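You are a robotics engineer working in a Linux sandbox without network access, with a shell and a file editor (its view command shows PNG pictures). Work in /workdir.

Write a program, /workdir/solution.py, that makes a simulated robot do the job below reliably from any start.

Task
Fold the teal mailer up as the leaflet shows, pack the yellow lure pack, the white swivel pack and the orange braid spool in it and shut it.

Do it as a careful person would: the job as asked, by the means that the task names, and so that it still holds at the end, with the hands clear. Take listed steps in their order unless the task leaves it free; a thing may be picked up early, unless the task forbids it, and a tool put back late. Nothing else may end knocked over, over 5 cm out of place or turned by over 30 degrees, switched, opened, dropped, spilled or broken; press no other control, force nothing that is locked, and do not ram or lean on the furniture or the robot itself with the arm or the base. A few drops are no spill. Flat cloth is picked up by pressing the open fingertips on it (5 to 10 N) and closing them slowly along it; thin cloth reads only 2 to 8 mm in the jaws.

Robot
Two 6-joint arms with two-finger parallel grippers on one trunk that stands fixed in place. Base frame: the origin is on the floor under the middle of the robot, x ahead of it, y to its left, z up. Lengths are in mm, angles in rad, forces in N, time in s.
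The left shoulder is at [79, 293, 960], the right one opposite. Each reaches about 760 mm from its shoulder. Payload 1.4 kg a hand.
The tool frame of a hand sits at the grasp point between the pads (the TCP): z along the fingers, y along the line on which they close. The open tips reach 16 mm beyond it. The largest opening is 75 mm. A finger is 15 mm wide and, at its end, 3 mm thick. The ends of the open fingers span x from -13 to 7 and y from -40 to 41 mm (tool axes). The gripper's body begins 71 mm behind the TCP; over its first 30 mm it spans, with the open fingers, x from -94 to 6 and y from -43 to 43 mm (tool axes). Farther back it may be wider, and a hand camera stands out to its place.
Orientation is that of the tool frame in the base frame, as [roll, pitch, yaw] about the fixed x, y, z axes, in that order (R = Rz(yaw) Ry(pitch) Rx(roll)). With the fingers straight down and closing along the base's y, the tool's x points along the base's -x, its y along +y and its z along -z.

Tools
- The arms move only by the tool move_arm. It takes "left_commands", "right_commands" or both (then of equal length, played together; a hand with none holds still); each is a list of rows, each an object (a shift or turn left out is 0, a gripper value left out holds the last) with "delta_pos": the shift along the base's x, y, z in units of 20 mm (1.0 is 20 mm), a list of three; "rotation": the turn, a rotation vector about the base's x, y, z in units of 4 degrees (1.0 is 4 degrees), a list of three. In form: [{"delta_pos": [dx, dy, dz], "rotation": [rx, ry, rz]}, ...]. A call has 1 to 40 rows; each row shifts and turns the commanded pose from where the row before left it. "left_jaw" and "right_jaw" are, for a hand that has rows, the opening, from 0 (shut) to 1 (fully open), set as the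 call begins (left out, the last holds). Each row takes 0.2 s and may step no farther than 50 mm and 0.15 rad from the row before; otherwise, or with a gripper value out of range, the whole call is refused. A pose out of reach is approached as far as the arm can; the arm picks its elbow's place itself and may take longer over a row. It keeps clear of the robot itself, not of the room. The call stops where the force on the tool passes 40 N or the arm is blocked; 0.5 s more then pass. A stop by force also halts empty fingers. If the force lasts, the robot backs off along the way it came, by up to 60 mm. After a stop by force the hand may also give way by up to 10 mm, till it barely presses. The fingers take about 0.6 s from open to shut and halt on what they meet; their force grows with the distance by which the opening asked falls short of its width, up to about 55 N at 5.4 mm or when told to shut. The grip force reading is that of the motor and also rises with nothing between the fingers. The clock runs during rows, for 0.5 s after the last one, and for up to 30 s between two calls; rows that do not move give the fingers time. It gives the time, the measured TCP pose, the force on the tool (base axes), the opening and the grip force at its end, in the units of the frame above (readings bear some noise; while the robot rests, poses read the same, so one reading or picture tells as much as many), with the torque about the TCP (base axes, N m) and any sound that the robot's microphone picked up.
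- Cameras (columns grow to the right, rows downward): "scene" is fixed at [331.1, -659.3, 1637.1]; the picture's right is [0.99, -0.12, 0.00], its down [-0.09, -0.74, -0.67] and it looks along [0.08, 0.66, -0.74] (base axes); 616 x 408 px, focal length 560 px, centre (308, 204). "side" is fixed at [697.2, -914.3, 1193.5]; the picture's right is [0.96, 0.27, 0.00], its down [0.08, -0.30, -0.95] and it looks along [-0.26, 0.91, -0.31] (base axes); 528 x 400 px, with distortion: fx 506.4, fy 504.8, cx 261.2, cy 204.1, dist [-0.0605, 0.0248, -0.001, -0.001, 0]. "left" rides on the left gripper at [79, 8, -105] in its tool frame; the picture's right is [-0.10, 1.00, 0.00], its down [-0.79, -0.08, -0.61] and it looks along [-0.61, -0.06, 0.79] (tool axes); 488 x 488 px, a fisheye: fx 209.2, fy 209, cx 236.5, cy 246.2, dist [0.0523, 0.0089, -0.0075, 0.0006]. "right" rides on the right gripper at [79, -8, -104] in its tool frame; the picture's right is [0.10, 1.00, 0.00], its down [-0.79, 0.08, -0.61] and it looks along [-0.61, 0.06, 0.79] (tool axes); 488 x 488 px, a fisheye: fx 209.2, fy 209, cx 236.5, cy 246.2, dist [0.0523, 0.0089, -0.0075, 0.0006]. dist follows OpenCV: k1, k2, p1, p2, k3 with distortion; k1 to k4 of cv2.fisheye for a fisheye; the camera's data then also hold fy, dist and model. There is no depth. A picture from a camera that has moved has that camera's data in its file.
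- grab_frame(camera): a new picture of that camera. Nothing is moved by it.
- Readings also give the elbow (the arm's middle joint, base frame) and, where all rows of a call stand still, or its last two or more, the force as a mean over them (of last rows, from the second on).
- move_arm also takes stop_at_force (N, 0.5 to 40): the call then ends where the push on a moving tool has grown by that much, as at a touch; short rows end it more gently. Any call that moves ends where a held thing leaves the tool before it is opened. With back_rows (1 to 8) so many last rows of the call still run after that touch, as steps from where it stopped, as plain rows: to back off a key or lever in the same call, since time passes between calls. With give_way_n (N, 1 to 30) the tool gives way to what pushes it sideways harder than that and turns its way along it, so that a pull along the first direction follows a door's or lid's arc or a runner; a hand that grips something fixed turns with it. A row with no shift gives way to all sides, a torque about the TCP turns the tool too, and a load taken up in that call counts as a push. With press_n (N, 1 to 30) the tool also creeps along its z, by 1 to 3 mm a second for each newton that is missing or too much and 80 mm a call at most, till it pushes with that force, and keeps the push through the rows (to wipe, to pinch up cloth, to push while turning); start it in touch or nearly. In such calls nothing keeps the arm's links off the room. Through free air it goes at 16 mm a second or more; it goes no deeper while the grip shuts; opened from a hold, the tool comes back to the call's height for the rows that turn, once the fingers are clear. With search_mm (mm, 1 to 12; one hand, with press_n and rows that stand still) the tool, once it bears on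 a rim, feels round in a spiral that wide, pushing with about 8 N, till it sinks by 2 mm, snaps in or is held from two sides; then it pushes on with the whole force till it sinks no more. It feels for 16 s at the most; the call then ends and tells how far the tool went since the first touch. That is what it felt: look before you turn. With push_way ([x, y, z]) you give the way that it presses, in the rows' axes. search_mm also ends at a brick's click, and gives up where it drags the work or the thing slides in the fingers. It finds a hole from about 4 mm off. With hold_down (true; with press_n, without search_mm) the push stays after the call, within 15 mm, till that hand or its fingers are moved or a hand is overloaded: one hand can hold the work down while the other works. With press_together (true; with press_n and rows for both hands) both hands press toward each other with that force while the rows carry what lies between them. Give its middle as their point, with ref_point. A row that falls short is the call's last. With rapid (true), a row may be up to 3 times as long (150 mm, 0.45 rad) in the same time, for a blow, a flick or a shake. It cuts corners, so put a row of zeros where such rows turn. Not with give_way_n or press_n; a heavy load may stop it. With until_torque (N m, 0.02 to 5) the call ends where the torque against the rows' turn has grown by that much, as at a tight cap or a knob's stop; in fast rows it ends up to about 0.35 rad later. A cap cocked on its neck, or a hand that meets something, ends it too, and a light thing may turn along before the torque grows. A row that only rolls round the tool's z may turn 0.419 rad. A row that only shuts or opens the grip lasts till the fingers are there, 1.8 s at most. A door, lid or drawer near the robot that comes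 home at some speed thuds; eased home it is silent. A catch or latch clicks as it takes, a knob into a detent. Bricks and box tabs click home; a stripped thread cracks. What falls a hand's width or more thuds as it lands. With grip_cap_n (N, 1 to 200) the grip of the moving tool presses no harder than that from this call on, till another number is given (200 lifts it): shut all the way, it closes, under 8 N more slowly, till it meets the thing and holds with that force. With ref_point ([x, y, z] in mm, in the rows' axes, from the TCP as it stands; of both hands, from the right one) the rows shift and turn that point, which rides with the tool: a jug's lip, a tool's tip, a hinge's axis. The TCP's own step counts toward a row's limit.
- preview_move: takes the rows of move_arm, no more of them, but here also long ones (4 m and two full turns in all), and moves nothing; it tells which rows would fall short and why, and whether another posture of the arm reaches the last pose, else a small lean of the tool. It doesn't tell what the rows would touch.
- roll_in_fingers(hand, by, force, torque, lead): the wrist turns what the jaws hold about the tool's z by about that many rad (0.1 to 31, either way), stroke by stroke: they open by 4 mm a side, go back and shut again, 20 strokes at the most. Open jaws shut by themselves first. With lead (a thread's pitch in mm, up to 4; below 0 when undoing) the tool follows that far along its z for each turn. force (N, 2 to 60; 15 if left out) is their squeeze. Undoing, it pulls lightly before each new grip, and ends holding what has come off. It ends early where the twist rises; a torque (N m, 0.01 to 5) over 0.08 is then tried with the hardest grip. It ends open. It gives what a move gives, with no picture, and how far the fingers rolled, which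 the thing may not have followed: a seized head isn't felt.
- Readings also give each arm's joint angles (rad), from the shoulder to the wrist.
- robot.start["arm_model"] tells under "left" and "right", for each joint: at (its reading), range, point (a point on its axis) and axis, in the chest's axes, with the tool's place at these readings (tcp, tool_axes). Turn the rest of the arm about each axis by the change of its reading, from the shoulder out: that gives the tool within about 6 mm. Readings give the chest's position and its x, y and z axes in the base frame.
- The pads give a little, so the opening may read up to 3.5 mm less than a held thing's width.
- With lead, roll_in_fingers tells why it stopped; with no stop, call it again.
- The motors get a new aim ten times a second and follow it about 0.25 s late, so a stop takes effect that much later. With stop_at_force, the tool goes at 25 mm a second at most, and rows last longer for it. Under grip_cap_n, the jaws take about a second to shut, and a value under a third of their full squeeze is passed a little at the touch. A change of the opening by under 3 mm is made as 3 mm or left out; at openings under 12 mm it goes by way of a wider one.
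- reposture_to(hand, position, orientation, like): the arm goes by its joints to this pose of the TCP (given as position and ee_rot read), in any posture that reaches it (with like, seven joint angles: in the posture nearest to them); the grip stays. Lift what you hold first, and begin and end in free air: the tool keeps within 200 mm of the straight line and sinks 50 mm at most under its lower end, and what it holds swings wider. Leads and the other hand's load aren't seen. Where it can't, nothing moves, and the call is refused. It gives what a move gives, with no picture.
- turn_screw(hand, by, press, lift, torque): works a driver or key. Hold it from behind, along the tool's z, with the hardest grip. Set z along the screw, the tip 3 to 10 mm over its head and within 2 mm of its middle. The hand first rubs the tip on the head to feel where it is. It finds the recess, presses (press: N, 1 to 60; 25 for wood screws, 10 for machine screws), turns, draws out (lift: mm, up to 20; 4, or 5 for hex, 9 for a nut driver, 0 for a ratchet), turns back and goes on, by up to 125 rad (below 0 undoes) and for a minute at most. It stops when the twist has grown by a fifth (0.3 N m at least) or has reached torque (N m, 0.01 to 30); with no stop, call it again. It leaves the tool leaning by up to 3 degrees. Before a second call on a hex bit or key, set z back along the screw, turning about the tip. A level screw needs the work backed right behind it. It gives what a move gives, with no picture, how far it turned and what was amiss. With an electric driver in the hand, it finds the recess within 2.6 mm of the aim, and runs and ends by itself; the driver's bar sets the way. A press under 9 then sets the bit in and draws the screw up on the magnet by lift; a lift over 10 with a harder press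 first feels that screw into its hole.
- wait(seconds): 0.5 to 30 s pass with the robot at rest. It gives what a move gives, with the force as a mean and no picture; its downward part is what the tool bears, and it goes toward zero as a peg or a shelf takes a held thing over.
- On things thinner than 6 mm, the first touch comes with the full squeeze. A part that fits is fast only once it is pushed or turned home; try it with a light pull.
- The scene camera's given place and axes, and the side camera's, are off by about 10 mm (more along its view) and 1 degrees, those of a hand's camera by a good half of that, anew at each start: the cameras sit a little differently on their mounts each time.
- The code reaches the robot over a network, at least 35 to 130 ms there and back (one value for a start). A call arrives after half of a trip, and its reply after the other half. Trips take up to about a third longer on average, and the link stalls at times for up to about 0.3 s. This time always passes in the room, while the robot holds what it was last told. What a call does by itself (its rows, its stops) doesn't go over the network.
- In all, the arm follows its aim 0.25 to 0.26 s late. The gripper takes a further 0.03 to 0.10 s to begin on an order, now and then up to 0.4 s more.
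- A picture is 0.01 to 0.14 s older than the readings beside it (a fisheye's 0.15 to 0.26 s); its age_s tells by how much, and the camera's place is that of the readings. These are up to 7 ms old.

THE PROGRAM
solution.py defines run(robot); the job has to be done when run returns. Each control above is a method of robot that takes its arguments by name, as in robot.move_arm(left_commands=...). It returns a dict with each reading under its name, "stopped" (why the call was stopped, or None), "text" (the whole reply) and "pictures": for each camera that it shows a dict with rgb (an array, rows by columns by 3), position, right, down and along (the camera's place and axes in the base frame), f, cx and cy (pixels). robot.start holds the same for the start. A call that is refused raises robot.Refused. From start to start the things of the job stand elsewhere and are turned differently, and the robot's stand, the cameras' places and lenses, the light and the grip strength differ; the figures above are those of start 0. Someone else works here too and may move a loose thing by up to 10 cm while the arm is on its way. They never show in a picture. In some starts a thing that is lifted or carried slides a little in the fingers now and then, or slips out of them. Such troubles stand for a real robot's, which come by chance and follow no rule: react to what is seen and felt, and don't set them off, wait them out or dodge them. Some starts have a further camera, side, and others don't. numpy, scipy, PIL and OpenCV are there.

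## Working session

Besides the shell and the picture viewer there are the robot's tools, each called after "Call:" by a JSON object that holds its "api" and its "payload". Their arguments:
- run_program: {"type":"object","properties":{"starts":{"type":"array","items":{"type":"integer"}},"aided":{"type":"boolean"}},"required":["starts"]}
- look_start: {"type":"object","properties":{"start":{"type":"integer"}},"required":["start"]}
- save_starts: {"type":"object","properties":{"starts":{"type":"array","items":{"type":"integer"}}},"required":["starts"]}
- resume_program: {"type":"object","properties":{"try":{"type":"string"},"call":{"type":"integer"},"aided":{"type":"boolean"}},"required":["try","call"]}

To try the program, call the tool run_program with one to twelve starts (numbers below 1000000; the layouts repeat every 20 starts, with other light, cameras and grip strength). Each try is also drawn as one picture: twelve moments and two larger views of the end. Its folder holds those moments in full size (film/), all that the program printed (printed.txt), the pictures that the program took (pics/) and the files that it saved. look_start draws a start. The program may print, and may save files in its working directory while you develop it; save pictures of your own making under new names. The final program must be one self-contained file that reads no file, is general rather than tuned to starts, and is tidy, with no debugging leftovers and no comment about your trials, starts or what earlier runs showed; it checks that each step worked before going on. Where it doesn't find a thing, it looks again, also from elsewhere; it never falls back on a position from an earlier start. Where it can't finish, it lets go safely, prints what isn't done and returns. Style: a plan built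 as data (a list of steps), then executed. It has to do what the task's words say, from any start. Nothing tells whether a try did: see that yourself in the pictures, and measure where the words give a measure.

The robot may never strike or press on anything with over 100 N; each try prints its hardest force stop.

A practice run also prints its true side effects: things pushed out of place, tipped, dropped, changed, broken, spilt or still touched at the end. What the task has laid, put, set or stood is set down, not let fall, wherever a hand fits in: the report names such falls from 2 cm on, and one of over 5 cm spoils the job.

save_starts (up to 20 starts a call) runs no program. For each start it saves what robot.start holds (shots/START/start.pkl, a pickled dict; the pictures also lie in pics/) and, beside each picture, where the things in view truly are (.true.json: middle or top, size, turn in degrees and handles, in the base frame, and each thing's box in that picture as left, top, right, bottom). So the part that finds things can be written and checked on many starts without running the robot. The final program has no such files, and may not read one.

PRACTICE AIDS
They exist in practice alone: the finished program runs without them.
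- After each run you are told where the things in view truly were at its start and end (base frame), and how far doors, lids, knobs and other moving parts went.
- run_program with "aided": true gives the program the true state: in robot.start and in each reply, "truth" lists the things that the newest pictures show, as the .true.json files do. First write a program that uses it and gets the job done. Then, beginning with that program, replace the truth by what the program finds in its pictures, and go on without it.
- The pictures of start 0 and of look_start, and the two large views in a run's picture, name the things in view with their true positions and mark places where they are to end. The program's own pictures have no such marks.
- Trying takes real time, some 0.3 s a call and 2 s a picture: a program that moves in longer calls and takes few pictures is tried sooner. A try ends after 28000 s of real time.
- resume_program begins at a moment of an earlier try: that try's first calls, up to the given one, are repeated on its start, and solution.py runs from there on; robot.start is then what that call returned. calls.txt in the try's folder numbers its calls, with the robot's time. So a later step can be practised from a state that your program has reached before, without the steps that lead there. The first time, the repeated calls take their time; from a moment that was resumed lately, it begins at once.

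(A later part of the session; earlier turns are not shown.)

```bash
cd /workdir/src; cat i_pack.py j_shut.py
```

```text
from h_steps import *
# ---------------------------------------------------------------- steps: packing

# Where a thing is set down on the mailer's floor, the way that the hand's camera faces
# then, and how far the hand tilts clear of the lid.
Berth = namedtuple("Berth", "u v facing tilt")
BERTHS = {LURE: Berth(17, -5, -90, 15), SWIVELS: Berth(-14, -34, 180, 0), SPOOL: Berth(-15, 33, 180, 0)}
LEAN = 25


def choose_grip(job, name):
    """The hand's pose and opening on a thing, and the thing with its x along the pads."""
    rig, (frame, (length, width, height)) = job.rig, job.things[name]
    liked = yaw_of(job.box) + BERTHS[name].facing
    if length == width:
        ways = [(liked + swing, (length, width, height)) for swing in range(0, 360, 30)]
    else:
        ways = [(yaw_of(frame) + swing, (width, length, height) if swing % 180 else (length, width, height))
                for swing in range(0, 360, 90)]
    choices = []
    for facing, size in ways:
        grip = finger(frame[:3, 3] - (height / 2 - 6) * Z, facing, 90 - LEAN, heading(facing))
        postures = [rig.arms["right"].reach(above(grip, rise)) for rise in (0, 70)]
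        if size[1] < OPENING - 12 and all(q is not None for q in postures):
            for spare in (18, 10):
                room = rig.clearance("right", postures, size[1] + spare, job.blocks(but=name)).min()
                cost = abs(wrap(facing - liked)) / 90 + 1.5 * (size[1] < length) + max(3 - room, 0) - spare / 10
                choices.append((cost, grip, size[1] + spare, Thing(pose(turn(Z, facing), frame[:3, 3]), size)))
    if not choices:
        raise Trouble(f"the {name} is out of reach")
    return min(choices, key=lambda choice: choice[0])[1:]


def pick_up(job, name):
    rig, arm = job.rig, job.rig.arms["right"]
    job.find(name)
    for _ in range(4):
        grip, opening, thing = choose_grip(job, name)
        rig.travel("right", above(grip, 70), opening)
        if job.inside(thing):
            break
        if job.look_for(rig.look("right"), [name]):
            job.find(name)
        elif np.linalg.norm(gap(job.things[name].pose, thing.pose)[:3]) < 12:
            break
    grip, opening, thing = choose_grip(job, name)
    rig.slide("right", above(grip, 25), jaw=opening)
    rig.settle("right")
    rig.slide("right", grip)
    if rig.settle("right", tries=3)[2] > 7:
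        raise Trouble(f"the fingers came down on the {name}")
    rig.hold("right", rows=8, jaws={"right": 0}, grip_cap_n=25)
    rig.log(name, rig.robot.last['right_grasp_force'], hands=["right"])
    if abs(arm.width - thing.size[1]) > 6:
        rig.hold("right", rows=3, jaws={"right": opening}, grip_cap_n=200)
        raise Trouble(f"the {name} is not between the fingers")
    held = inverse(arm.tip()) @ thing.pose
    held[1, 3] = 0
    job.origin, job.held = grip, Thing(held, thing.size)
    job.set_down.discard(name)
    del job.things[name]
    job.place(job.box)
    radius = thing.size[2] / 2
    corners = np.array([(x, y, 0) for x in (-1, 0, 1) for y in (-1, 1)]) * (np.divide(thing.size, 2) - radius)
    arm.burden = np.c_[apply(held, corners), np.full(len(corners), radius)]
    rig.slide("right", above(grip, TABLE + 84 - grip[2, 3]))


def still_held(job):
    return job.held is not None and job.rig.arms["right"].width > job.held.size[1] - 6


def release(job):
    rig, arm = job.rig, job.rig.arms["right"]
    rig.push["right"], job.held, arm.burden = np.zeros(3), None, np.zeros((0, 4))
    rig.hold("right")
    rig.hold("right", rows=3, jaws={"right": arm.width + 7}, grip_cap_n=200)


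def put_back(job):
    """Set down what the hand carries where it came from."""
    if still_held(job):
        job.rig.travel("right", above(job.origin, 70))
        job.rig.slide("right", job.origin)
    release(job)


def set_in(job, name):
    rig, (u, v, facing, tilt) = job.rig, BERTHS[name]
    axes = turn(Y, -tilt) @ turn(Z, facing)
    rise = (CARD + np.abs(axes[2]) @ job.held.size) / 2

    def hand(clear, u=u):
        return job.box @ pose(axes, (u, v, rise + clear)) @ inverse(job.held.pose)

    def check_hold(view):
        if not still_held(job):
            raise Trouble(f"the {name} slipped out")
        now = inverse(view.tip) @ sight_held(view, name, Thing(view.tip @ job.held.pose, job.held.size))
        rig.log('slid', i3(gap(job.held.pose, now) * [1, 1, 1, 57, 57, 57]), hands=[])
        job.held = Thing(now, job.held.size)

    rig.travel("right", hand(76, u - 12))
    check_hold(job.glance("right"))
    rig.slide("right", hand(66))
    rig.settle("right")
    rig.slide("right", hand(25))
    check_hold(rig.look("right"))
    rig.slide("right", hand(22))
    rig.settle("right")
    rig.slide("right", hand(4))
    rig.push["right"] = -2 * Z
    rig.slide("right", hand(0))
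    rig.hold("right", rows=2)
    rig.log('set', hands=["right"])
    if not still_held(job):
        raise Trouble(f"the {name} slipped out")
    if rig.miss("right")[2] > 24:
        rig.push["right"] = np.zeros(3)
        rig.slide("right", hand(76))
        raise Trouble(f"the {name} does not go down")
    out = hand(75)
    job.things[name] = Thing(job.box @ pose(turn(Z, facing), (u, v, rise)), job.held.size)
    job.set_down.add(name)
    release(job)
    rig.slide("right", behind(rig.aim("right"), 18), out)


def extent(job, name):
    """The least and greatest u, v and z of a thing in the mailer's frame."""
    corners = apply(inverse(job.box), corners_of(job.things[name]))
    return corners.min(0), corners.max(0)


def push_back(job, name):
    """Slide a thing to the back wall with the shut fingers, to make room for the others."""
    rig, (low, high), width = job.rig, extent(job, name), job.things[name].size[1]

    def at(u, z):
        return job.box @ pose(turn(Y, -15) @ turn(X, 20) @ aim(-Z, -Y), (u, (low[1] + high[1]) / 2, z))

    start = (low[0] + high[0] - width) / 2 - 12
    rig.travel("right", at(start - 2, 75), 0)
    job.glance("right")
    rig.slide("right", at(start, 9), step=10)
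    rig.settle("right", 1.5)
    rig.slide("right", at(FRONT - CARD / 2 - width - 2, 9), step=3)
    rig.insist("right", job.box[:3, 0], 1.0)
    rig.log('pushed', hands=["right"])
    rig.push["right"] = np.zeros(3)
    rig.slide("right", at(0, 12), at(-5, 75), step=10)


def stowed(job, name):
    """Whether a thing was set down in the mailer, clear of where the tuck and the wings go."""
    if name not in job.things or (name not in job.set_down and job.setbacks < 3):
        return False
    low, high = extent(job, name)
    job.rig.log('extent', name, i3(low), i3(high), hands=[])
    return low[0] > -48 and high[0] < FRONT + 4 and max(-low[1], high[1]) < 81 and high[2] < WALL - 8


def packed(job, name):
    return stowed(job, name) and (name != LURE or extent(job, name)[0][0] > 10 or job.setbacks > 2)


def pack(job, name):
    if job.holder is not None or apart(job.box, PACKING) > 60:
        move_mailer(job, PACKING)
        let_go(job)
    if job.setbacks:
        job.find(name)
    if not stowed(job, name):
        pick_up(job, name)
        set_in(job, name)
        job.find(name)
    if stowed(job, name) and not packed(job, name):
        push_back(job, name)
        job.find(name)
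from i_pack import *
# ---------------------------------------------------------------- steps: the lid

LID_STATIONS = {"left": station(410, 85, 15), "right": station(405, 105)}
SHUTTING = station(415, 70, -90)
# Spots of the mailer to look at, and from which azimuth, elevation and distance.
AT_LID = {hand: ((30, side * 40, 110), side * 125, 28, 260) for hand, side in SIGN.items()}
AT_FRONT = (0, 0, 60), 207, 31, 329


def fold_tuck(job):
    """Pinch the tuck flap and turn it past square, the lid leaning back to meet it."""
    rig, hand, slant = job.rig, "right", np.radians(50)
    hold_for(job, hand, LID_STATIONS[hand])
    grip = pose(aim(-np.cos(slant) * X + np.sin(slant) * Y, -Y), (LID_END + 22, -35, 0))

    def at(tuck, lid):
        return job.panel("tuck", lid=lid, tuck=tuck) @ grip

    rig.travel(hand, behind(at(job.angles["tuck"], job.angles["lid"]), 75), 36)
    job.glance(hand)
    start, most = (job.angles["tuck"], job.angles["lid"]), (108 + 4 * job.setbacks, -22)
    rig.slide(hand, behind(at(*start), 55))
    rig.settle(hand, 1.5)
    rig.slide(hand, at(*start))
    rig.hold(hand, rows=4, jaws={hand: 0})
    rig.log('pinched', hands=[hand])
    job.expect({"tuck": 61})
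    rig.slide(hand, *(at(*a) for a in arc(start, most)))
    rig.wait(12)
    rig.log('twisted', hands=[hand])
    rig.slide(hand, *(at(*a) for a in arc(most, (62, start[1]))))
    rig.hold(hand, rows=3, jaws={hand: 30})
    rig.slide(hand, behind(at(62, start[1]), 70), step=12)
    job.observe(hand, *AT_LID[hand])


def fold_wing(job, hand):
    """Push a wing round with one finger and squeeze it against the lid, the other behind it."""
    rig, side, wing = job.rig, SIGN[hand], f"{hand} wing"
    hold_for(job, hand, LID_STATIONS[hand])
    lid = job.panel("lid")

    def at(angle, radius, swing, width):
        out, _, up = on_flap(angle, radius, 1.5)
        give = 4 * np.cos(np.radians(angle)) if 0 < angle < 90 else 0
        return lid @ pose(turn(side * X, swing) @ aim(-side * Y - 0.22 * X, -X),
                          (LID_START + 49, side * (WING + out), up + give - width / 2))

    start = min(job.angles[wing], 20) - 28
    rig.travel(hand, above(at(start, 90, 0, 0), 30), 0)
    job.glance(hand)
    lid = job.panel("lid")
    job.expect({wing: 95})
    rig.slide(hand, at(start, 58, 0, 0), at(start, 30, 0, 0), step=12)
    for angle, radius, swing, width in ((12, 30, 14, 0), (28, 30, 30, 0), (45, 30, 42, 0), (60, 33, 42, 0),
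                                        (75, 36, 25, 0), (86, 36, 8, 22), (90, 36, 0, 50), (105, 36, 0, 48),
                                        (122, 36, 0, 38), (136, 36, 0, 29), (149, 36, 0, 22), (162, 36, 0, 14)):
        way = lid[:3, :3] @ turn(side * X, min(angle, 110)) @ Z
        rig.push[hand] = np.interp(angle, (120, 162), (2.0, 1)) * way
        rig.slide(hand, at(angle, radius, swing, width), step=5, jaw=width)
        if angle < 80:
            rig.insist(hand, way, 4, within=2.0, tries=3)
        rig.log(angle, hands=[hand])
    rig.wait(12)
    rig.log('held', hands=[hand])
    rig.push[hand] = np.zeros(3)
    for angle, width in ((136, 29), (105, 48), (75, 50)):
        rig.slide(hand, at(angle, 36, 0, width), jaw=width)
    rig.slide(hand, pose(place=lid[:3, :3] @ (25, side * 60, 0)) @ rig.aim(hand), step=15)
    job.observe(hand, *AT_LID[hand])


def bring_to_shut(job):
    if job.holder is not None or apart(job.box, SHUTTING) > 45:
        if job.holder != "right":
            let_go(job)
            take_hold(job, "right")
        move_mailer(job, SHUTTING)
        let_go(job)
        job.observe("left", *AT_FRONT)


def lower_lid(job):
    """Bear down on the ridge between lid and tuck, which also keeps the mailer from sliding."""
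    rig, hand = job.rig, "left"
    bring_to_shut(job)
    axes = job.box[:3, :3] @ turn(-Y, 12) @ aim(-Z, -Y)

    def ridge(lid):
        return apply(MAILER.frames({**job.angles, "lid": lid})["tuck"], (LID_END + 9, 0, -CARD / 2))

    rig.travel(hand, pose(axes, apply(job.box, ridge(job.angles["lid"]) + 45 * Z)), 0)
    job.glance(hand)
    start = job.angles["lid"]
    rig.slide(hand, pose(axes, apply(job.box, ridge(start) + 10 * Z)))
    rig.settle(hand)
    job.expect({"lid": 34})
    for lid in np.arange(start, 66, 8):
        u, _, z = ridge(lid) - (FRONT, 0, WALL)
        down = min(5, (120 + lid) / max(-u, 1))
        rig.push[hand] = -down * Z - (lid > start) * (120 + lid + u * down) / z * job.box[:3, 0]
        rig.slide(hand, pose(axes, apply(job.box, ridge(lid) + Z)), step=5)
    rig.wait(4)
    rig.push[hand] = np.zeros(3)
    rig.slide(hand, *(pose(axes, apply(job.box, ridge(lid) + Z)) for lid in (50, 35)))
    let_up(rig, hand, 35)
    job.observe(hand, *AT_FRONT)


def tuck_in(job):
    """With one hand behind the mailer, push the tuck in and bring it down inside the front
    wall; the pushing hand's other finger then presses the lid home."""
    rig, hand, fence, radius = job.rig, "left", "right", 32
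    rest = np.array([job.angles["lid"], job.angles["tuck"]])

    def touch(lid, tuck):
        return apply(job.panel("tuck", lid=lid, tuck=tuck), (LID_END + radius, 0, -CARD / 2))

    def span(tuck):
        return 2 * radius * np.cos(np.radians(tuck / 2)) + 5

    def at(lid, tuck):
        lean = job.box[:3, :3] @ turn(-Y, max(lid + tuck / 2 - 90, 12))
        return pose(lean @ aim(-Z, -Y), touch(lid, tuck) + lean[:, 0] * span(tuck) / 2)

    def go(lid, tuck):
        levers = np.degrees([touch(lid + 1, tuck), touch(lid, tuck + 1)] - touch(lid, tuck))
        rig.push[hand] = np.linalg.pinv(levers) @ (2.9 * ((lid, tuck) - rest) + 20)
        rig.push[fence] = -job.box[:3, 0] * max(rig.push[hand] @ job.box[:3, 0], 0)
        rig.play({hand: rig.line(hand, [at(lid, tuck)], 3), fence: [rig.arms[fence].wanted]}, {hand: span(tuck)})
        rig.settle(hand, 1.5, 3, 0.03)
        rig.log(round(lid), round(tuck), i3(job.box[:3,:3].T@rig.push[hand]), hands=[hand, fence])

    stop = finger((FRONT + CARD, 0, 45), 0, 30, -Y)
    rig.travel(fence, behind(job.box @ stop, 50), 0)
    job.glance(fence)
    stop = job.box @ stop
    rig.slide(fence, behind(stop, 8))
    rig.settle(fence)
    rig.slide(fence, stop, step=3)
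    rig.travel(hand, above(at(*rest), 40), span(rest[1]))
    job.glance(hand)
    rig.slide(hand, above(at(*rest), 12))
    rig.settle(hand)
    rig.slide(hand, at(*rest), step=4)
    for lid, tuck in ((45, 68), (52, 78), (53, 90), (54, 102), (55, 114)):
        go(lid, tuck)
    rig.look(hand)
    for lid in (59, 63, 67):
        go(lid, 114)
    rig.look(hand)
    job.expect({"lid": 91, "tuck": 89})

    def on_lid(lid, lean, width):
        axes = job.box[:3, :3] @ turn(-Y, lean)
        place = apply(job.panel("lid", lid=lid), (LID_START + 67 + (lid - 67) / 4, 0, -CARD / 2))
        return pose(axes @ aim(-Z, -Y), place - axes[:, 0] * width / 2)

    for lid, lean, forward, down, width in ((69, 25, 3, 3, 40), (73, 17, 1, 3.5, 40), (78, 9, 0, 4, 46),
                                            (84, 1, 0, 4, 50), (91, -6, 0, 4, 50)):
        rig.push[hand], rig.push[fence] = forward * job.box[:3, 0] - down * Z, -forward * job.box[:3, 0]
        rig.play({hand: rig.line(hand, [on_lid(lid, lean, width)], 3), fence: [rig.arms[fence].wanted]}, {hand: width})
        rig.log(lid, hands=[hand])
        if rig.miss(hand)[2] > 9:
            break
    rig.insist(hand, -Z, 8)
    rig.log('shut', hands=[hand])
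    rig.wait(15)
    let_up(rig, hand, 40)
    rig.slide(fence, behind(stop, 60))
    job.observe(hand, *AT_FRONT)
```

```bash
cd /workdir/runs; cat 064_start5/printed.txt | cut -c1-600; echo; cut -c1-170 064_start5/log.txt | tail -150
```

```text
[399.8 137.3 741.4] 12.93 {'left': (15, 1.13, 2.76), 'right': (13, 1.21, 2.75)}
0:107   | 1:175   | Not yet done: bend the front wall's edge up.
2:224  f19 | 3:249  t13 | 4:311  b96 l-10 lbe-42 rbe-42 | 5:362  f85 b90 | 6:405  f89 b85 lfe84 | 7:423  lbe77 | 8:459  rfe82 | 9:476  rbe78 | STOP 516 roll_side:347 stopped in row 2 (right hand): the held thing left the tool; the commanded pose is now the
SOUND 538 click, click
10:544  rfe90 rbe89 ro90 rr91 ri88 | STOP 596 roll_side:346 stopped in row 2 (left hand): the held thing left the tool; the commanded pose is now the 
STOP 600 roll_side:349 stopped in row 3 (left hand): the held thing left the tool; the commanded pose is now the 
SOUND 603 click, click
11:624  b89 lfe90 lbe90 lo90 lr93 li87 | 690 look_for yel pack:179 MISSED
12:693   | 738 look_for whi pack:176 MISSED
13:741   | 14:785   | 15:818  t60 | 16:846  l-6 rw99 | 17:894  l-0 lw100 | Trouble trying to lower the lid: the left hand cannot reach [426.  25. 953.].
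Trouble trying to lower the lid: the left hand cannot reach [429.  30. 951.].
18:909 FAILED lower the lid  | 937 s

. 365 see l take_hold:174   e -2,-19,1 0,0,0  box 349,160 103 
. 370 holds -52 31 33 2.5 box 349,159 103 f=89
. 378 see r take_hold:174   e 19,3,0 0,0,0  box 405,128 0 f=85 b=85
. 386 holds -56 -55 34 2.5 box 403,127 -2 f=89
. 390 see l hold_for:239   e 19,4,0 0,0,1  box 403,127 -2 
. 390 holds -55 -55 36 2.5 box 403,127 -2 
. 393 see l fold_ear:259   e 22,4,-1 0,0,1  box 403,127 -2 
. 401 held l -10,71,21 m -6,-2,1 w0 f 2,1,-1 box 404,128 -2 lfe=142
. 405 see l fold_ear:272   e 18,3,0 0,0,1 lfe~81/84 box 404,128 -2 lfe=84
== fold the left back ear in
. 405 holds -54 -55 36 2.5 box 404,128 -2 
. 408 see l fold_ear:259   e 19,5,-1 0,0,1  box 404,128 -2 
. 419 held l 41,74,23 m -1,-2,-1 w0 f -2,1,2 box 404,128 -2 b=83 lbe=130
. 423 see l fold_ear:272   e 17,3,-1 0,0,1 lbe~77/77 box 404,128 -2 lbe=77
== fold the right front ear in
. 432 see l take_hold:174   e 17,4,0 0,0,1  box 410,234 -1 f=85
. 440 holds -57 55 32 2.5 box 404,233 -1 f=89
. 444 see r hold_for:239   e 21,4,-1 0,0,0  box 404,233 -1 
. 444 holds -57 57 35 2.5 box 404,233 -1 
. 447 see r fold_ear:259   e 22,8,-4 0,0,0  box 404,233 -1 
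. 455 held r -6,-60,16 m -6,3,-3 w0 f 1,-2,2 box 405,233 -1 rfe=139
. 459 see r fold_ear:272   e 18,5,-1 0,0,0 rfe~78/82 box 405,233 -1 rfe=82
== fold the right back ear in
. 459 holds -55 55 35 2.5 box 405,233 -1 
. 462 see r fold_ear:259   e 18,3,-2 0,0,0  box 405,233 -1 
. 472 held r 44,-65,23 m 0,2,0 w0 f -2,-3,1 box 405,233 -1 rbe=132
. 476 see r fold_ear:272   e 18,6,-1 0,0,0 lbe~85/77 rbe~78/78 box 405,233 -1 rbe=78
== roll the right side over its ears
. 476 holds -55 55 35 2.5 box 405,233 -1 
. 479 see r nudge_back_wall:286   e 18,3,-2 -1,0,0 lbe~85/77 box 405,233 -1 
. 482 nudge r 79,-82,22 m -1,-4,-13 w0 f 5,2,-2 box 405,233 -1 b=93
. 486 see r roll_side:320   e 19,4,-2 0,0,0 b~93/93 lbe~87/77 box 405,233 -1 
. 497 under r 21,-200,-1 m -1,-3,-4 w0 f -1,-3,1 box 402,234 -1 ro=6 rr=3 ri=2
. 505 see r roll_side:335   e 18,6,0 0,0,0 lbe~87/77 ro~91/90 box 403,234 0 b=91 rfe=90 rbe=90 ro=90 rr=15 ri=12
. 509 over r 18,-66,47 m -1,1,-1 w58 f -2,-3,2 box 403,234 0 b=84 rr=83
. 510 down r 17,-65,15 m -2,2,-3 w54 f -1,-2,2 box 403,234 0 rr=97 ri=30
. 520 14 r 15,-88,13 m -1,-5,-5 w14 f 2,4,-1 box 403,235 0 rr=78 ri=101
. 521 shut 53.3 r 15,-85,13 m -1,-3,-5 w8 f 2,4,-3 box 403,234 0 
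. 522 drag 53.0 r 15,-86,13 m -1,-1,5 w8 f 0,1,8 box 403,234 0 
. 524 open r 17,-85,12 m 1,-1,4 w29 f 0,2,0 box 403,234 0 
. 529 see r roll_side:362   e 17,6,2 0,0,0 lbe~85/77 ro~90/90 rr~93/79 ri~93/100 box 403,234 0 
. 539 rim r 17,-85,66 m -2,0,0 w0 f -1,-2,22 box 403,234 0 rr=91 ri=90
. 544 see r roll_side:372   e 19,5,-2 0,0,0 lbe~86/77 box 403,234 0 b=88
== roll the left side over its ears
. 553 see r take_hold:174   e 21,3,0 0,0,-1 lbe~86/77 box 403,127 0 
. 558 holds -56 -55 33 2.5 box 404,126 -1 
. 562 see l hold_for:239   e 19,3,-1 0,0,0  box 404,127 -1 
. 562 holds -55 -55 35 2.5 box 404,127 -1 
. 565 see l roll_side:320   e 20,3,-1 0,0,1  box 404,127 -1 
. 576 under l 18,213,1 m 2,3,-2 w0 f 1,3,-2 box 402,121 -2 f=90 lo=5 lr=3 li=2
. 584 see l roll_side:335   e 19,4,0 0,0,1 lo~91/90 box 402,121 -2 lfe=90 lbe=90 lo=90 lr=14 li=11
. 588 over l 15,78,46 m -3,1,-2 w58 f 0,0,0 box 402,121 -2 lr=83
. 589 down l 15,72,15 m -3,-5,-4 w54 f 0,0,2 box 402,121 -2 lr=99 li=28
. 599 14 l 12,92,14 m -5,1,-5 w13 f 2,1,-2 box 403,122 -2 lr=69 li=106
. 602 shut 9.8 l 12,94,13 m -5,3,-5 w9 f 3,0,0 box 403,122 -2 li=111
. 603 drag 52.6 l 14,94,12 m -3,1,3 w8 f -4,1,16 box 403,122 -2 lr=80 li=100
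. 605 open l 11,94,5 m -5,1,-4 w29 f 0,0,1 box 403,122 -2 
. 610 see l roll_side:362  UNSURE e 18,4,0 1,0,1 lo~90/90 lr~93/80 li~93/99 box 403,122 -2 
. 619 rim l 13,92,62 m -3,-1,-2 w0 f -2,0,22 box 403,122 -2 lr=94 li=86
. 624 see l roll_side:372   e 18,3,-2 0,0,1 lo~90/90 li~94/87 box 403,123 -2 
== pack the yellow lure pack
. 633 look_for yel pick_up:36 e 19,3,-1 0 inbox 110,-264,19 true 108,-271,20 tilt 0 (105, 36, 20) box 388,99 0 
. 636 look_for yel pick_up:42 e 20,4,0 0 inbox 111,-263,20 true 108,-271,20 tilt 0 (105, 36, 20) box 388,99 0 
. 647 yellow lure pack 24.8 r 126,-268,15 m -3,1,0 w35 f 2,0,0 box 388,99 0 
. 651 see r set_in:104   e 21,5,0 0,0,0  box 388,99 0 
. 651 slid -1,0,3,0,0,0 box 388,99 0 
. 659 slid 0,0,0,0,0,0 box 388,99 0 
. 668 set r 37,-5,10 m -2,-3,-4 w35 f -1,-1,5 box 388,99 0 
. 674 look_for yel pack:176 e 14,13,4 1 inbox 11,-1,16 true 18,-9,12 tilt 0 (105, 36, 20) box 388,99 0 
. 674 extent yellow lure pack -8,-54,5 30,52,26 box 388,99 0 
. 674 extent yellow lure pack -8,-54,5 30,52,26 box 388,99 0 
. 677 see r push_back:144   e 20,6,0 0,0,1  box 388,99 0 
. 686 pushed r 33,1,8 m 2,-4,-2 w0 f -4,-3,2 box 391,100 0 
. 690 look_for yel pack:179 MISSED box 391,100 0 
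. 693 look_for yel pack:179 e 13,0,0 1 inbox 31,-15,12 true 35,-10,12 tilt 0 (105, 36, 20) box 391,100 0 
. 693 extent yellow lure pack 12,-68,1 49,38,23 box 391,100 0 
== pack the white swivel pack
. 696 look_for whi pick_up:36 e 16,2,6 0 inbox -37,-304,27 true -32,-301,20 tilt 0 (56, 40, 18) box 391,100 0 
. 699 look_for whi pick_up:42 e 17,2,2 0 inbox -36,-303,23 true -32,-301,20 tilt 0 (56, 40, 18) box 391,100 0 
. 710 white swivel pack 25.4 r -13,-299,19 m 2,0,0 w55 f 1,0,-1 box 391,100 0 
. 714 see r set_in:104   e 19,4,0 0,0,1  box 391,100 0 
. 714 slid -2,0,4,0,0,0 box 391,100 0 
. 723 slid 0,0,0,0,0,0 box 391,100 0 
. 732 set r 3,-33,10 m -2,-2,0 w55 f -1,-1,5 box 391,100 0 
. 738 look_for whi pack:176 MISSED box 391,100 0 
. 741 look_for whi pack:176 e 21,1,-1 0 inbox -13,-38,10 true -14,-35,10 tilt 0 (56, 40, 18) box 391,100 0 
. 741 extent white swivel pack -33,-66,1 7,-9,20 box 391,100 0 
. 741 extent white swivel pack -33,-66,1 7,-9,20 box 391,100 0 
. 741 extent white swivel pack -33,-66,1 7,-9,20 box 391,100 0 
== pack the orange braid spool
. 744 look_for ora pick_up:36 e 18,3,1 82 inbox 31,-263,20 true 35,-261,20 tilt 0 (54, 54, 18) box 391,100 0 
. 747 look_for ora pick_up:42 e 19,3,-2 -8 inbox 32,-263,18 true 35,-261,20 tilt 0 (54, 54, 18) box 391,100 0 
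. 757 orange braid spool 25.7 r 55,-259,14 m 0,0,-1 w53 f 1,1,0 box 391,100 0 
. 761 see r set_in:104   e 19,3,0 0,0,1  box 391,100 0 
. 761 slid 2,0,1,0,1,0 box 391,100 0 
. 770 slid 0,0,0,0,0,0 box 391,100 0 
. 779 set r 3,33,9 m -2,-2,1 w53 f -2,-2,7 box 392,100 0 
. 785 look_for ora pack:176 e 16,3,-2 -54 inbox -14,29,9 true -13,30,10 tilt 0 (54, 54, 18) box 392,100 0 
. 785 extent orange braid spool -41,3,0 13,56,18 box 392,100 0 
. 785 extent orange braid spool -41,3,0 13,56,18 box 392,100 0 
. 785 extent orange braid spool -41,3,0 13,56,18 box 392,100 0 
== fold the tuck
. 789 see l take_hold:174   e 20,2,1 0,0,0  box 392,100 0 
. 797 holds -55 56 32 2.5 box 393,100 0 z1 t1 
. 801 see r hold_for:239   e 21,3,0 -1,-1,-1  box 393,100 0 z1 t1 
. 801 holds -56 56 35 2.5 box 393,100 0 z1 t1 
. 804 see r fold_tuck:21   e 17,7,-3 0,0,0  box 393,99 -1 z1 t1 
. 810 pinched r 87,-28,176 m -1,-1,-4 w2 f -3,-3,0 box 393,99 -1 z1 t1 b=90 t=12
. 812 twisted r 91,-29,158 m -1,0,5 w2 f -3,-2,3 box 394,99 0 f=89 l=-15 t=102
. 818 see r fold_tuck:35   e 19,5,0 0,-1,0 t~61/60 box 394,99 0 z1 t1 l=-8 t=60
== fold the right wing in
. 818 holds -54 56 33 2.5 box 394,99 0 z1 t1 
. 821 see r fold_wing:52   e 16,8,0 0,-1,0  box 394,99 0 z1 t1 
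. 823 12 r 65,-103,103 m -7,-2,-5 w0 f 3,0,-1 box 393,98 -1 z4 t3 f=91 rw=16
. 824 28 r 60,-100,102 m -7,-3,-7 w0 f 2,-1,-2 box 392,98 -2 z4 t3 rw=32
. 825 45 r 53,-95,102 m -7,-3,-8 w0 f 3,-1,-2 box 392,98 -2 z4 t3 rw=49
. 829 60 r 50,-92,102 m -3,-4,-8 w0 f 3,-2,-2 box 392,98 -2 z4 t3 rw=56
. 831 75 r 52,-89,108 m 6,-9,-4 w0 f 0,-4,2 box 392,98 -2 z4 t3 
. 832 86 r 59,-83,107 m 8,-8,-3 w22 f -1,-3,0 box 394,99 0 z3 t2 rw=85
. 833 90 r 70,-77,108 m 5,-4,-2 w50 f -3,-2,1 box 394,99 0 z3 t2 l=-3 rw=99
. 834 105 r 72,-73,107 m 5,-8,-2 w47 f -1,-4,1 box 394,99 0 z2 t2 f=90 rw=113
. 835 122 r 65,-61,105 m 0,-4,-4 w38 f -3,-3,1 box 394,100 0 z1 t1 rw=130
. 836 136 r 65,-55,106 m -1,-5,-3 w29 f -3,-3,2 box 394,100 0 l=-6 lr=92 rw=136
. 837 149 r 69,-50,105 m 0,-5,-4 w22 f -3,-2,0 box 394,100 0 rw=149
. 838 162 r 73,-46,106 m 1,-6,-3 w12 f -3,-3,2 box 394,100 0 rw=166
. 839 held r 73,-45,105 m 1,-4,-4 w12 f -1,-2,0 box 395,100 0 
. 846 see r fold_wing:71   e 19,5,0 -1,-1,-1 rw~96/99 box 395,99 0 z1 t1 rw=99
== fold the left wing in
. 855 see r take_hold:174   e 20,-1,-3 0,0,0  box 385,81 15 
. 863 holds -54 -55 33 2.5 box 385,81 15 
. 867 see l hold_for:239   e 20,-2,-1 0,-1,1  box 385,81 15 
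. 867 holds -54 -54 34 2.3 box 385,81 15 
. 870 see l fold_wing:52   e 19,-5,-1 0,0,1  box 385,81 15 
. 872 12 l 62,104,101 m -9,-2,-6 w0 f 3,1,-2 box 385,81 16 z3 t3 f=91 lw=18
. 873 28 l 55,103,100 m -8,-1,-8 w0 f 3,1,-2 box 384,81 16 z3 t3 lw=35
. 874 45 l 50,99,100 m -7,1,-8 w0 f 2,2,-2 box 384,81 16 z3 t3 lw=49
. 877 60 l 47,97,102 m -3,3,-7 w0 f 3,1,-3 box 384,81 16 z3 t3 lw=54
. 879 75 l 52,91,110 m 11,5,1 w0 f 1,5,1 box 385,81 15 z3 t3 lw=52
. 880 86 l 61,92,109 m 16,8,0 w22 f -1,5,2 box 390,79 13 z3 t2 lw=61
. 881 90 l 74,88,108 m 15,5,0 w50 f 0,2,1 box 390,79 13 z2 t2 lw=75
. 882 105 l 72,84,107 m 12,9,-1 w50 f 1,7,1 box 390,79 13 z2 t2 lw=100
. 883 122 l 65,72,104 m 7,5,-4 w38 f 0,4,2 box 391,78 12 z1 t1 f=90 l=2 lw=126
. 884 136 l 61,64,104 m 2,3,-4 w28 f 0,3,1 box 391,78 12 l=-0 lw=133
. 885 149 l 65,59,104 m 3,4,-3 w22 f -2,3,1 box 391,78 12 lw=148
. 886 162 l 69,54,105 m 4,2,-2 w15 f -1,2,1 box 391,78 12 lw=161
. 887 held l 69,53,105 m 4,1,-2 w12 f -1,2,1 box 391,78 12 lw=166
. 894 see l fold_wing:71   e 19,-2,-2 1,-1,1 lw~98/100 box 391,79 12 lw=100
== lower the lid
. 903 see l bring_to_shut:81   e 0,20,-2 0,0,0  box 404,72 -88 
. 909 see l    e -3,22,-4 0,0,0  box 404,72 -88 
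```

```bash
cd /workdir/runs; cat 064_start17/printed.txt | cut -c1-600; echo; cut -c1-170 064_start17/log.txt | head -60; echo ...;  cut -c1-170 064_start17/log.txt | awk '/roll the left/{f=1} f' | head -50
```

```text
[393.7 108.5 741.4] -38.37 {'left': (16, 0.89, 2.09), 'right': (16, 1.22, 4.54)}
0:110   | 1:221   | 2:246  f14 | 3:269  t14 | 4:333  b96 l-11 lbe-42 rbe-42 | 5:385  f84 b91 | 6:429  f89 lfe84 | Not yet done: fold the left back ear in.
7:461  b86 lbe75 | 8:495  rfe81 | 9:512  b81 rbe80 | SOUND 564 click, click
10:578  b88 rfe90 rbe90 ro90 rr94 ri86 | STOP 622 roll_side:346 stopped in row 2 (left hand): the held thing left the tool; the commanded pose is now the 
STOP 630 roll_side:346 stopped in row 1 (left hand): the held thing left the tool; the commanded pose is now the 
SOUND 635 click, click
Not yet done: roll the left side over its ears.
Not yet done: roll the left side over its ears.
11:711 FAILED roll the left side over its ears lfe90 lbe90 lo90 lr86 li94 | 757 s

== find the mailer and learn the arms
. 109 look_for yel  e -5,2,-2 -0 inbox 250,-185,19 true 247,-186,20 tilt 0 (105, 36, 20) box 400,106 -38 
. 109 look_for whi  e -6,2,4 -0 inbox 149,-282,24 true 146,-283,20 tilt 0 (56, 40, 18) box 400,106 -38 
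. 109 look_for ora  e -7,1,3 43 inbox 184,-215,23 true 182,-214,20 tilt 0 (54, 54, 18) box 400,106 -38 
== lay the blank out
. 113 see l lay_out_blank:50   e -8,-1,-3 0,0,0  box 400,106 -38 
. 123 see l lay_out_blank:50   e -7,-2,-2 0,0,0  box 365,158 -38 
. 133 see l lay_out_blank:50   e -9,-3,-2 0,0,0  box 355,177 -38 
. 146 see l lay_out_blank:50   e -6,5,-2 0,0,0  box 367,266 7 
. 156 see l lay_out_blank:50   e -7,5,-2 0,0,0  box 355,200 9 
. 169 see l lay_out_blank:50   e -1,10,-1 0,0,0  box 291,267 59 
. 179 see l lay_out_blank:50   e 0,8,-2 0,0,0  box 362,183 62 
. 189 see l lay_out_blank:50   e 0,9,-2 0,0,0  box 379,166 63 
. 201 see l lay_out_blank:50   e 5,8,-1 0,0,0  box 311,163 99 
. 211 see l lay_out_blank:50   e 5,7,-2 0,0,1  box 368,159 101 
. 221 see l lay_out_blank:50   e 6,7,-2 0,0,0  box 384,159 102 
== bend the front wall's edge up
. 224 see l start_flap:78   e 5,6,-1 0,0,1  box 384,159 102 
. 235 0 l -72,30,-1 m -1,-1,0 w70 f -5,0,21 box 384,158 102 f=2
. 236 3 l -71,29,1 m 0,-2,0 w70 f -6,1,22 box 384,158 102 f=5
. 237 6 l -72,28,4 m -1,-2,0 w70 f -5,0,20 box 384,158 102 f=9
. 238 10.0 l -70,30,4 m 1,0,-1 w69 f -6,0,21 box 384,158 102 f=13
. 239 15.0 l -69,30,7 m 1,-1,-1 w69 f -6,1,21 box 384,158 102 f=19
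. 240 20.0 l -67,30,10 m 2,-1,-2 w68 f -7,0,23 box 384,158 102 f=25
. 241 25.0 l -66,30,12 m 1,0,-2 w68 f -6,1,23 box 384,158 102 f=31
. 246 see l start_flap:93   e 4,6,-3 0,0,0 f~19/14 box 383,161 102 f=14
== bend the tuck's edge up
. 249 see l start_flap:78   e 5,7,-3 0,0,0  box 383,161 102 
. 258 0 l 239,8,0 m 3,1,0 w70 f 3,-2,21 box 383,162 102 
. 259 3 l 239,8,2 m 2,1,0 w69 f 3,-1,23 box 383,162 102 t=6
. 260 6 l 238,8,4 m 2,1,1 w69 f 3,-1,22 box 383,162 102 t=10
. 261 10.0 l 237,7,6 m 1,1,1 w69 f 5,0,21 box 383,162 102 t=15
. 262 13.666666666666666 l 236,7,9 m 1,0,0 w68 f 4,2,25 box 383,162 102 t=21
. 263 17.333333333333332 l 235,6,11 m 1,0,1 w68 f 4,1,25 box 383,162 102 t=26
. 264 21.0 l 233,7,13 m 0,0,0 w67 f 3,1,25 box 383,162 102 t=31
. 269 see l start_flap:93   e 6,7,-1 0,0,0 t~21/14 box 383,162 102 t=14
== raise the back wall
. 273 see r raise_back_wall:113   e 3,3,-1 0,0,0  box 383,162 102 
. 278 see l raise_back_wall:115   e 4,5,-1 0,0,0  box 383,162 102 
. 304 see l raise_back_wall:124   e -2,5,0 0,0,-2 b~70/67 l~-0/7 box 383,162 102 b=67 l=7
. 325 held 18.674831612808287 l 16,4,16 m 5,0,-5 w0 f 7,-1,18 box 383,161 102 b=160 l=-25 t=12 lbe=-74 rbe=-74
. 333 see r raise_back_wall:138   e 5,7,0 0,0,0 b~91/96 l~-5/-11 lbe~-45/-42 rbe~-45/-42 box 383,161 102 b=96 l=-11 lbe=-42 rbe=-42
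== raise the front wall
. 338 see l raise_front_wall:146   e 4,5,-1 0,0,0  box 383,161 102 
. 344 see r raise_front_wall:149   e 6,5,-1 0,0,0  box 383,161 102 b=91
. 384 see r raise_front_wall:160   e 6,6,1 0,1,0 f~79/84 box 383,162 102 f=84
== fold the left front ear in
. 388 see l take_hold:174   e 4,6,0 0,0,0  box 383,162 102 
. 394 holds -54 29 33 2.4 box 383,159 102 f=90
. 402 see r take_hold:174   e -6,2,-1 0,0,-1  box 431,129 1 f=84 b=88
. 410 holds -54 -55 31 2.4 box 429,130 1 f=89
. 414 see l hold_for:239   e -5,1,0 0,0,0  box 428,130 1 
. 414 holds -56 -54 31 2.4 box 428,130 1 
. 417 see l fold_ear:259   e -2,2,-1 0,0,0  box 428,130 1 
. 425 held l -32,71,19 m -5,-1,-2 w0 f 1,1,-1 box 429,129 0 lfe=141
. 429 see l fold_ear:272   e -5,2,0 0,0,1 lfe~80/84 box 429,129 0 lfe=84
== fold the left back ear in
. 429 holds -56 -55 31 2.4 box 429,129 0 
. 432 see l fold_ear:259   e -7,4,1 0,0,0  box 429,129 0 
. 442 held l 50,98,24 m 30,23,0 w0 f 1,6,2 box 427,128 1 b=95 lbe=29
...
== roll the left side over its ears
. 587 see r take_hold:174   e -3,3,0 0,0,-1 lbe~84/75 box 426,126 0 
. 590 holds -54 -54 34 2.6 box 428,126 0 
. 594 see l hold_for:239   e -5,3,-1 0,0,0  box 428,126 0 
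. 594 holds -56 -52 35 2.6 box 428,126 0 
. 597 see l roll_side:320   e -4,3,0 0,0,0  box 428,126 0 
. 608 under l -5,212,3 m 3,3,0 w0 f 1,3,-1 box 428,120 -1 lo=5 lr=2 li=2
. 616 see l roll_side:335   e -5,2,1 0,0,0 lo~90/90 box 428,120 -1 lfe=90 lbe=90 lo=90 lr=12 li=10
. 620 over l -7,76,46 m -3,1,-2 w58 f 1,0,0 box 428,120 -1 lr=84
. 621 down l -9,72,15 m -5,-3,-4 w54 f -2,0,2 box 428,120 -1 lr=99 li=29
. 633 14 l -10,91,14 m -5,1,-4 w14 f 1,-1,-1 box 428,120 -1 lr=70 li=107
. 634 shut 5.7 l -11,92,14 m -5,3,-4 w9 f 1,0,0 box 429,120 -1 li=111 rr=93
. 635 drag 7.1 l -10,93,9 m -5,1,0 w10 f -2,-1,10 box 429,120 -1 lr=80 li=100
. 637 open l -11,93,6 m -6,1,-3 w30 f -1,0,0 box 429,120 -1 
. 642 see l roll_side:362  UNSURE e -5,2,0 0,0,0 lo~89/90 lr~-1/80 li~-2/99 box 429,120 -1 
. 651 rim l -9,93,61 m -4,0,-3 w0 f 1,0,19 box 429,120 -1 lr=87 li=93
. 656 see l roll_side:372   e -4,3,-1 1,0,0 lo~60/90 lr~-1/86 li~1/93 box 428,121 -1 
. 656 holds -57 -53 36 2.6 box 428,121 -1 
. 659 see l roll_side:320   e -4,0,1 0,0,0 lo~63/90 lr~-1/86 li~1/93 box 428,121 -1 
. 670 under l -4,201,2 m -2,0,-2 w0 f 2,2,-1 box 426,120 -1 
. 678 see l roll_side:335   e -5,2,1 0,0,0 lo~90/90 lr~12/86 li~11/93 box 426,120 -1 
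. 682 over l -15,76,40 m -9,1,-8 w58 f 0,0,-2 box 426,120 -1 
. 683 down l -18,79,10 m -12,4,-9 w54 f -2,0,1 box 426,120 -1 
. 691 14 l -9,91,14 m -4,2,-5 w14 f 1,-1,-1 box 426,120 -1 
. 692 shut 6.0 l -10,92,15 m -4,3,-5 w9 f 2,0,0 box 426,120 -1 
. 693 drag 6.9 l -8,92,11 m -2,0,1 w10 f -2,-1,9 box 426,120 -1 
. 695 open l -8,93,8 m -3,0,-2 w30 f 0,-1,2 box 426,120 -1 lr=85
. 700 see l roll_side:362  UNSURE e -4,2,0 0,0,0 lo~89/90 lr~-1/85 li~-2/94 box 426,120 -1 
. 706 rim l -8,94,60 m -4,1,-4 w0 f -1,0,20 box 426,120 -1 lr=86
. 711 see l roll_side:372   e -5,4,-2 1,0,0 lo~60/90 lr~-1/86 li~1/94 box 426,120 -1 
```

```bash
cd /workdir; cat dev/views.py; cat tmp/v5.py; ls runs/064_start17/*.view | tr '\n' ' '
```

```text
from devlib import *
def allviews(runs): return [f for r in runs for f in sorted(glob.glob(f'/workdir/runs/{r:03d}_*/v*.view'))]
def tag(f): return f.split('/')[-2][:3]+':'+f.split('/')[-1][1:5]
def byid(s): r,n=s.split(':'); r,_,st=r.partition('_'); return glob.glob(f'/workdir/runs/{int(r):03d}_start{st or chr(42)}/v{int(n):04d}.view')[0]
def overlay(v,box,ang,s=1,col=(255,0,255),gamma=.75):
    im=cv2.resize((255*(v.rgb/255.)**gamma).astype(np.uint8),None,fx=s,fy=s,interpolation=cv2.INTER_CUBIC)
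    if box is not None:
      for n,P in panel_poses(ang).items():
        o=np.array(PANELS[n][0]); o=np.vstack([np.linspace(a,b,8) for a,b in zip(o,np.roll(o,-1,0))])
        px=(v.project(apply(box@P,np.c_[o,np.zeros(len(o))]))+.5)*s-.5
        cv2.polylines(im,[np.round(px*4).astype(np.int32)],True,col,1,cv2.LINE_AA,2)
    return im
def sheet(ims,out='/workdir/tmp/a.png',cols=3):
    h=max(i.shape[0] for i in ims); w=max(i.shape[1] for i in ims); rows=-(-len(ims)//cols); W=np.zeros((rows*h,min(cols,len(ims))*w,3),np.uint8)
    for k,i in enumerate(ims): W[k//cols*h:k//cols*h+i.shape[0],k%cols*w:k%cols*w+i.shape[1]]=i
    cv2.imwrite(out,W[...,::-1])
def label(im,t): cv2.putText(im,t,(2,12),0,.42,(255,255,0),1,cv2.LINE_AA); return im
if __name__=='__main__':
    if ':' not in sys.argv[1]:
        for f in allviews(map(int,sys.argv[1:])):
            v=loadview(f); t=v.truth; print(tag(f),v.name[0],t.get('tag'),t.get('where',[''])[-2:],end=' | ')
    else:
        s=float(os.environ.get('S',1)); ims=[]
        for a in sys.argv[1:]:
            v=loadview(byid(a)); im=overlay(v,v.truth['box'] if os.environ.get('O') else None,v.truth['angles'],s)
            k=os.environ.get('K','0,0,488,380'); k=[int(int(x)*s) for x in k.split(',')]
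            ims.append(label(np.ascontiguousarray(im[k[1]:k[3],k[0]:k[2]]),a))
        sheet(ims,cols=int(os.environ.get('C',3)))
import sys; sys.path.insert(0,'/workdir/dev')
from views import *
class R: pass
ims=[]
for a in sys.argv[1:]:
    v=loadview(byid(a)); t=v.truth; job=Job(R()); job.box,job.angles=t['prior']; job.unknown=set(t['unknown']); job.fixed=set(t['fixed']); ok=job.see(v)
    fit,m=sight_mailer(v,flattened(job.box),job.angles,set(),job.fixed)
    print(a,ok,fit.share,fit.count,{k:round(x,3) for k,x in fit.doubt.items() if type(k)==int})
    ims.append(label(overlay(v,job.box,job.angles,1.5)[:600],a))
sheet(ims,cols=2)
runs/064_start17/v0109.view runs/064_start17/v0113.view runs/064_start17/v0123.view runs/064_start17/v0133.view runs/064_start17/v0146.view runs/064_start17/v0156.view runs/064_start17/v0169.view runs/064_start17/v0179.view runs/064_start17/v0189.view runs/064_start17/v0201.view runs/064_start17/v0211.view runs/064_start17/v0221.view runs/064_start17/v0224.view runs/064_start17/v0246.view runs/064_start17/v0249.view runs/064_start17/v0269.view runs/064_start17/v0273.view runs/064_start17/v0278.view runs/064_start17/v0304.view runs/064_start17/v0333.view runs/064_start17/v0338.view runs/064_start17/v0344.view runs/064_start17/v0384.view runs/064_start17/v0388.view runs/064_start17/v0402.view runs/064_start17/v0414.view runs/064_start17/v0417.view runs/064_start17/v0429.view runs/064_start17/v0432.view runs/064_start17/v0446.view runs/064_start17/v0449.view runs/064_start17/v0461.view runs/064_start17/v0470.view runs/064_start17/v0480.view runs/064_start17/v0483.view runs/064_start17/v0495.view runs/064_start17/v0498.view runs/064_start17/v0512.view runs/064_start17/v0515.view runs/064_start17/v0522.view runs/064_start17/v0541.view runs/064_start17/v0563.view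 runs/064_start17/v0578.view runs/064_start17/v0587.view runs/064_start17/v0594.view runs/064_start17/v0597.view runs/064_start17/v0616.view runs/064_start17/v0642.view runs/064_start17/v0656.view runs/064_start17/v0659.view runs/064_start17/v0678.view runs/064_start17/v0700.view runs/064_start17/v0711.view 
```

```bash
cd /workdir; sed -i 's/,{k:round(x,3) for k,x in fit.doubt.items() if type(k)==int})/,{short(k):round(job.angles[k]) for k in t["unknown"]},job.unknown)/' tmp/v5.py; python tmp/v5.py 64_17:642 64_17:656 64_5:610 64_5:624
```

```text
64_17:642 True 0.7264150943396226 154 {'li': -2, 'lo': 89} {'left inner', 'left outer'}
64_17:656 True 0.7781456953642384 235 {'li': 1, 'lo': 60} set()
64_5:610 True 0.8688524590163934 159 {'li': 93, 'lo': 90} {'left inner', 'left outer'}
64_5:624 True 0.9541984732824428 250 {'li': 94, 'lo': 90} set()
```

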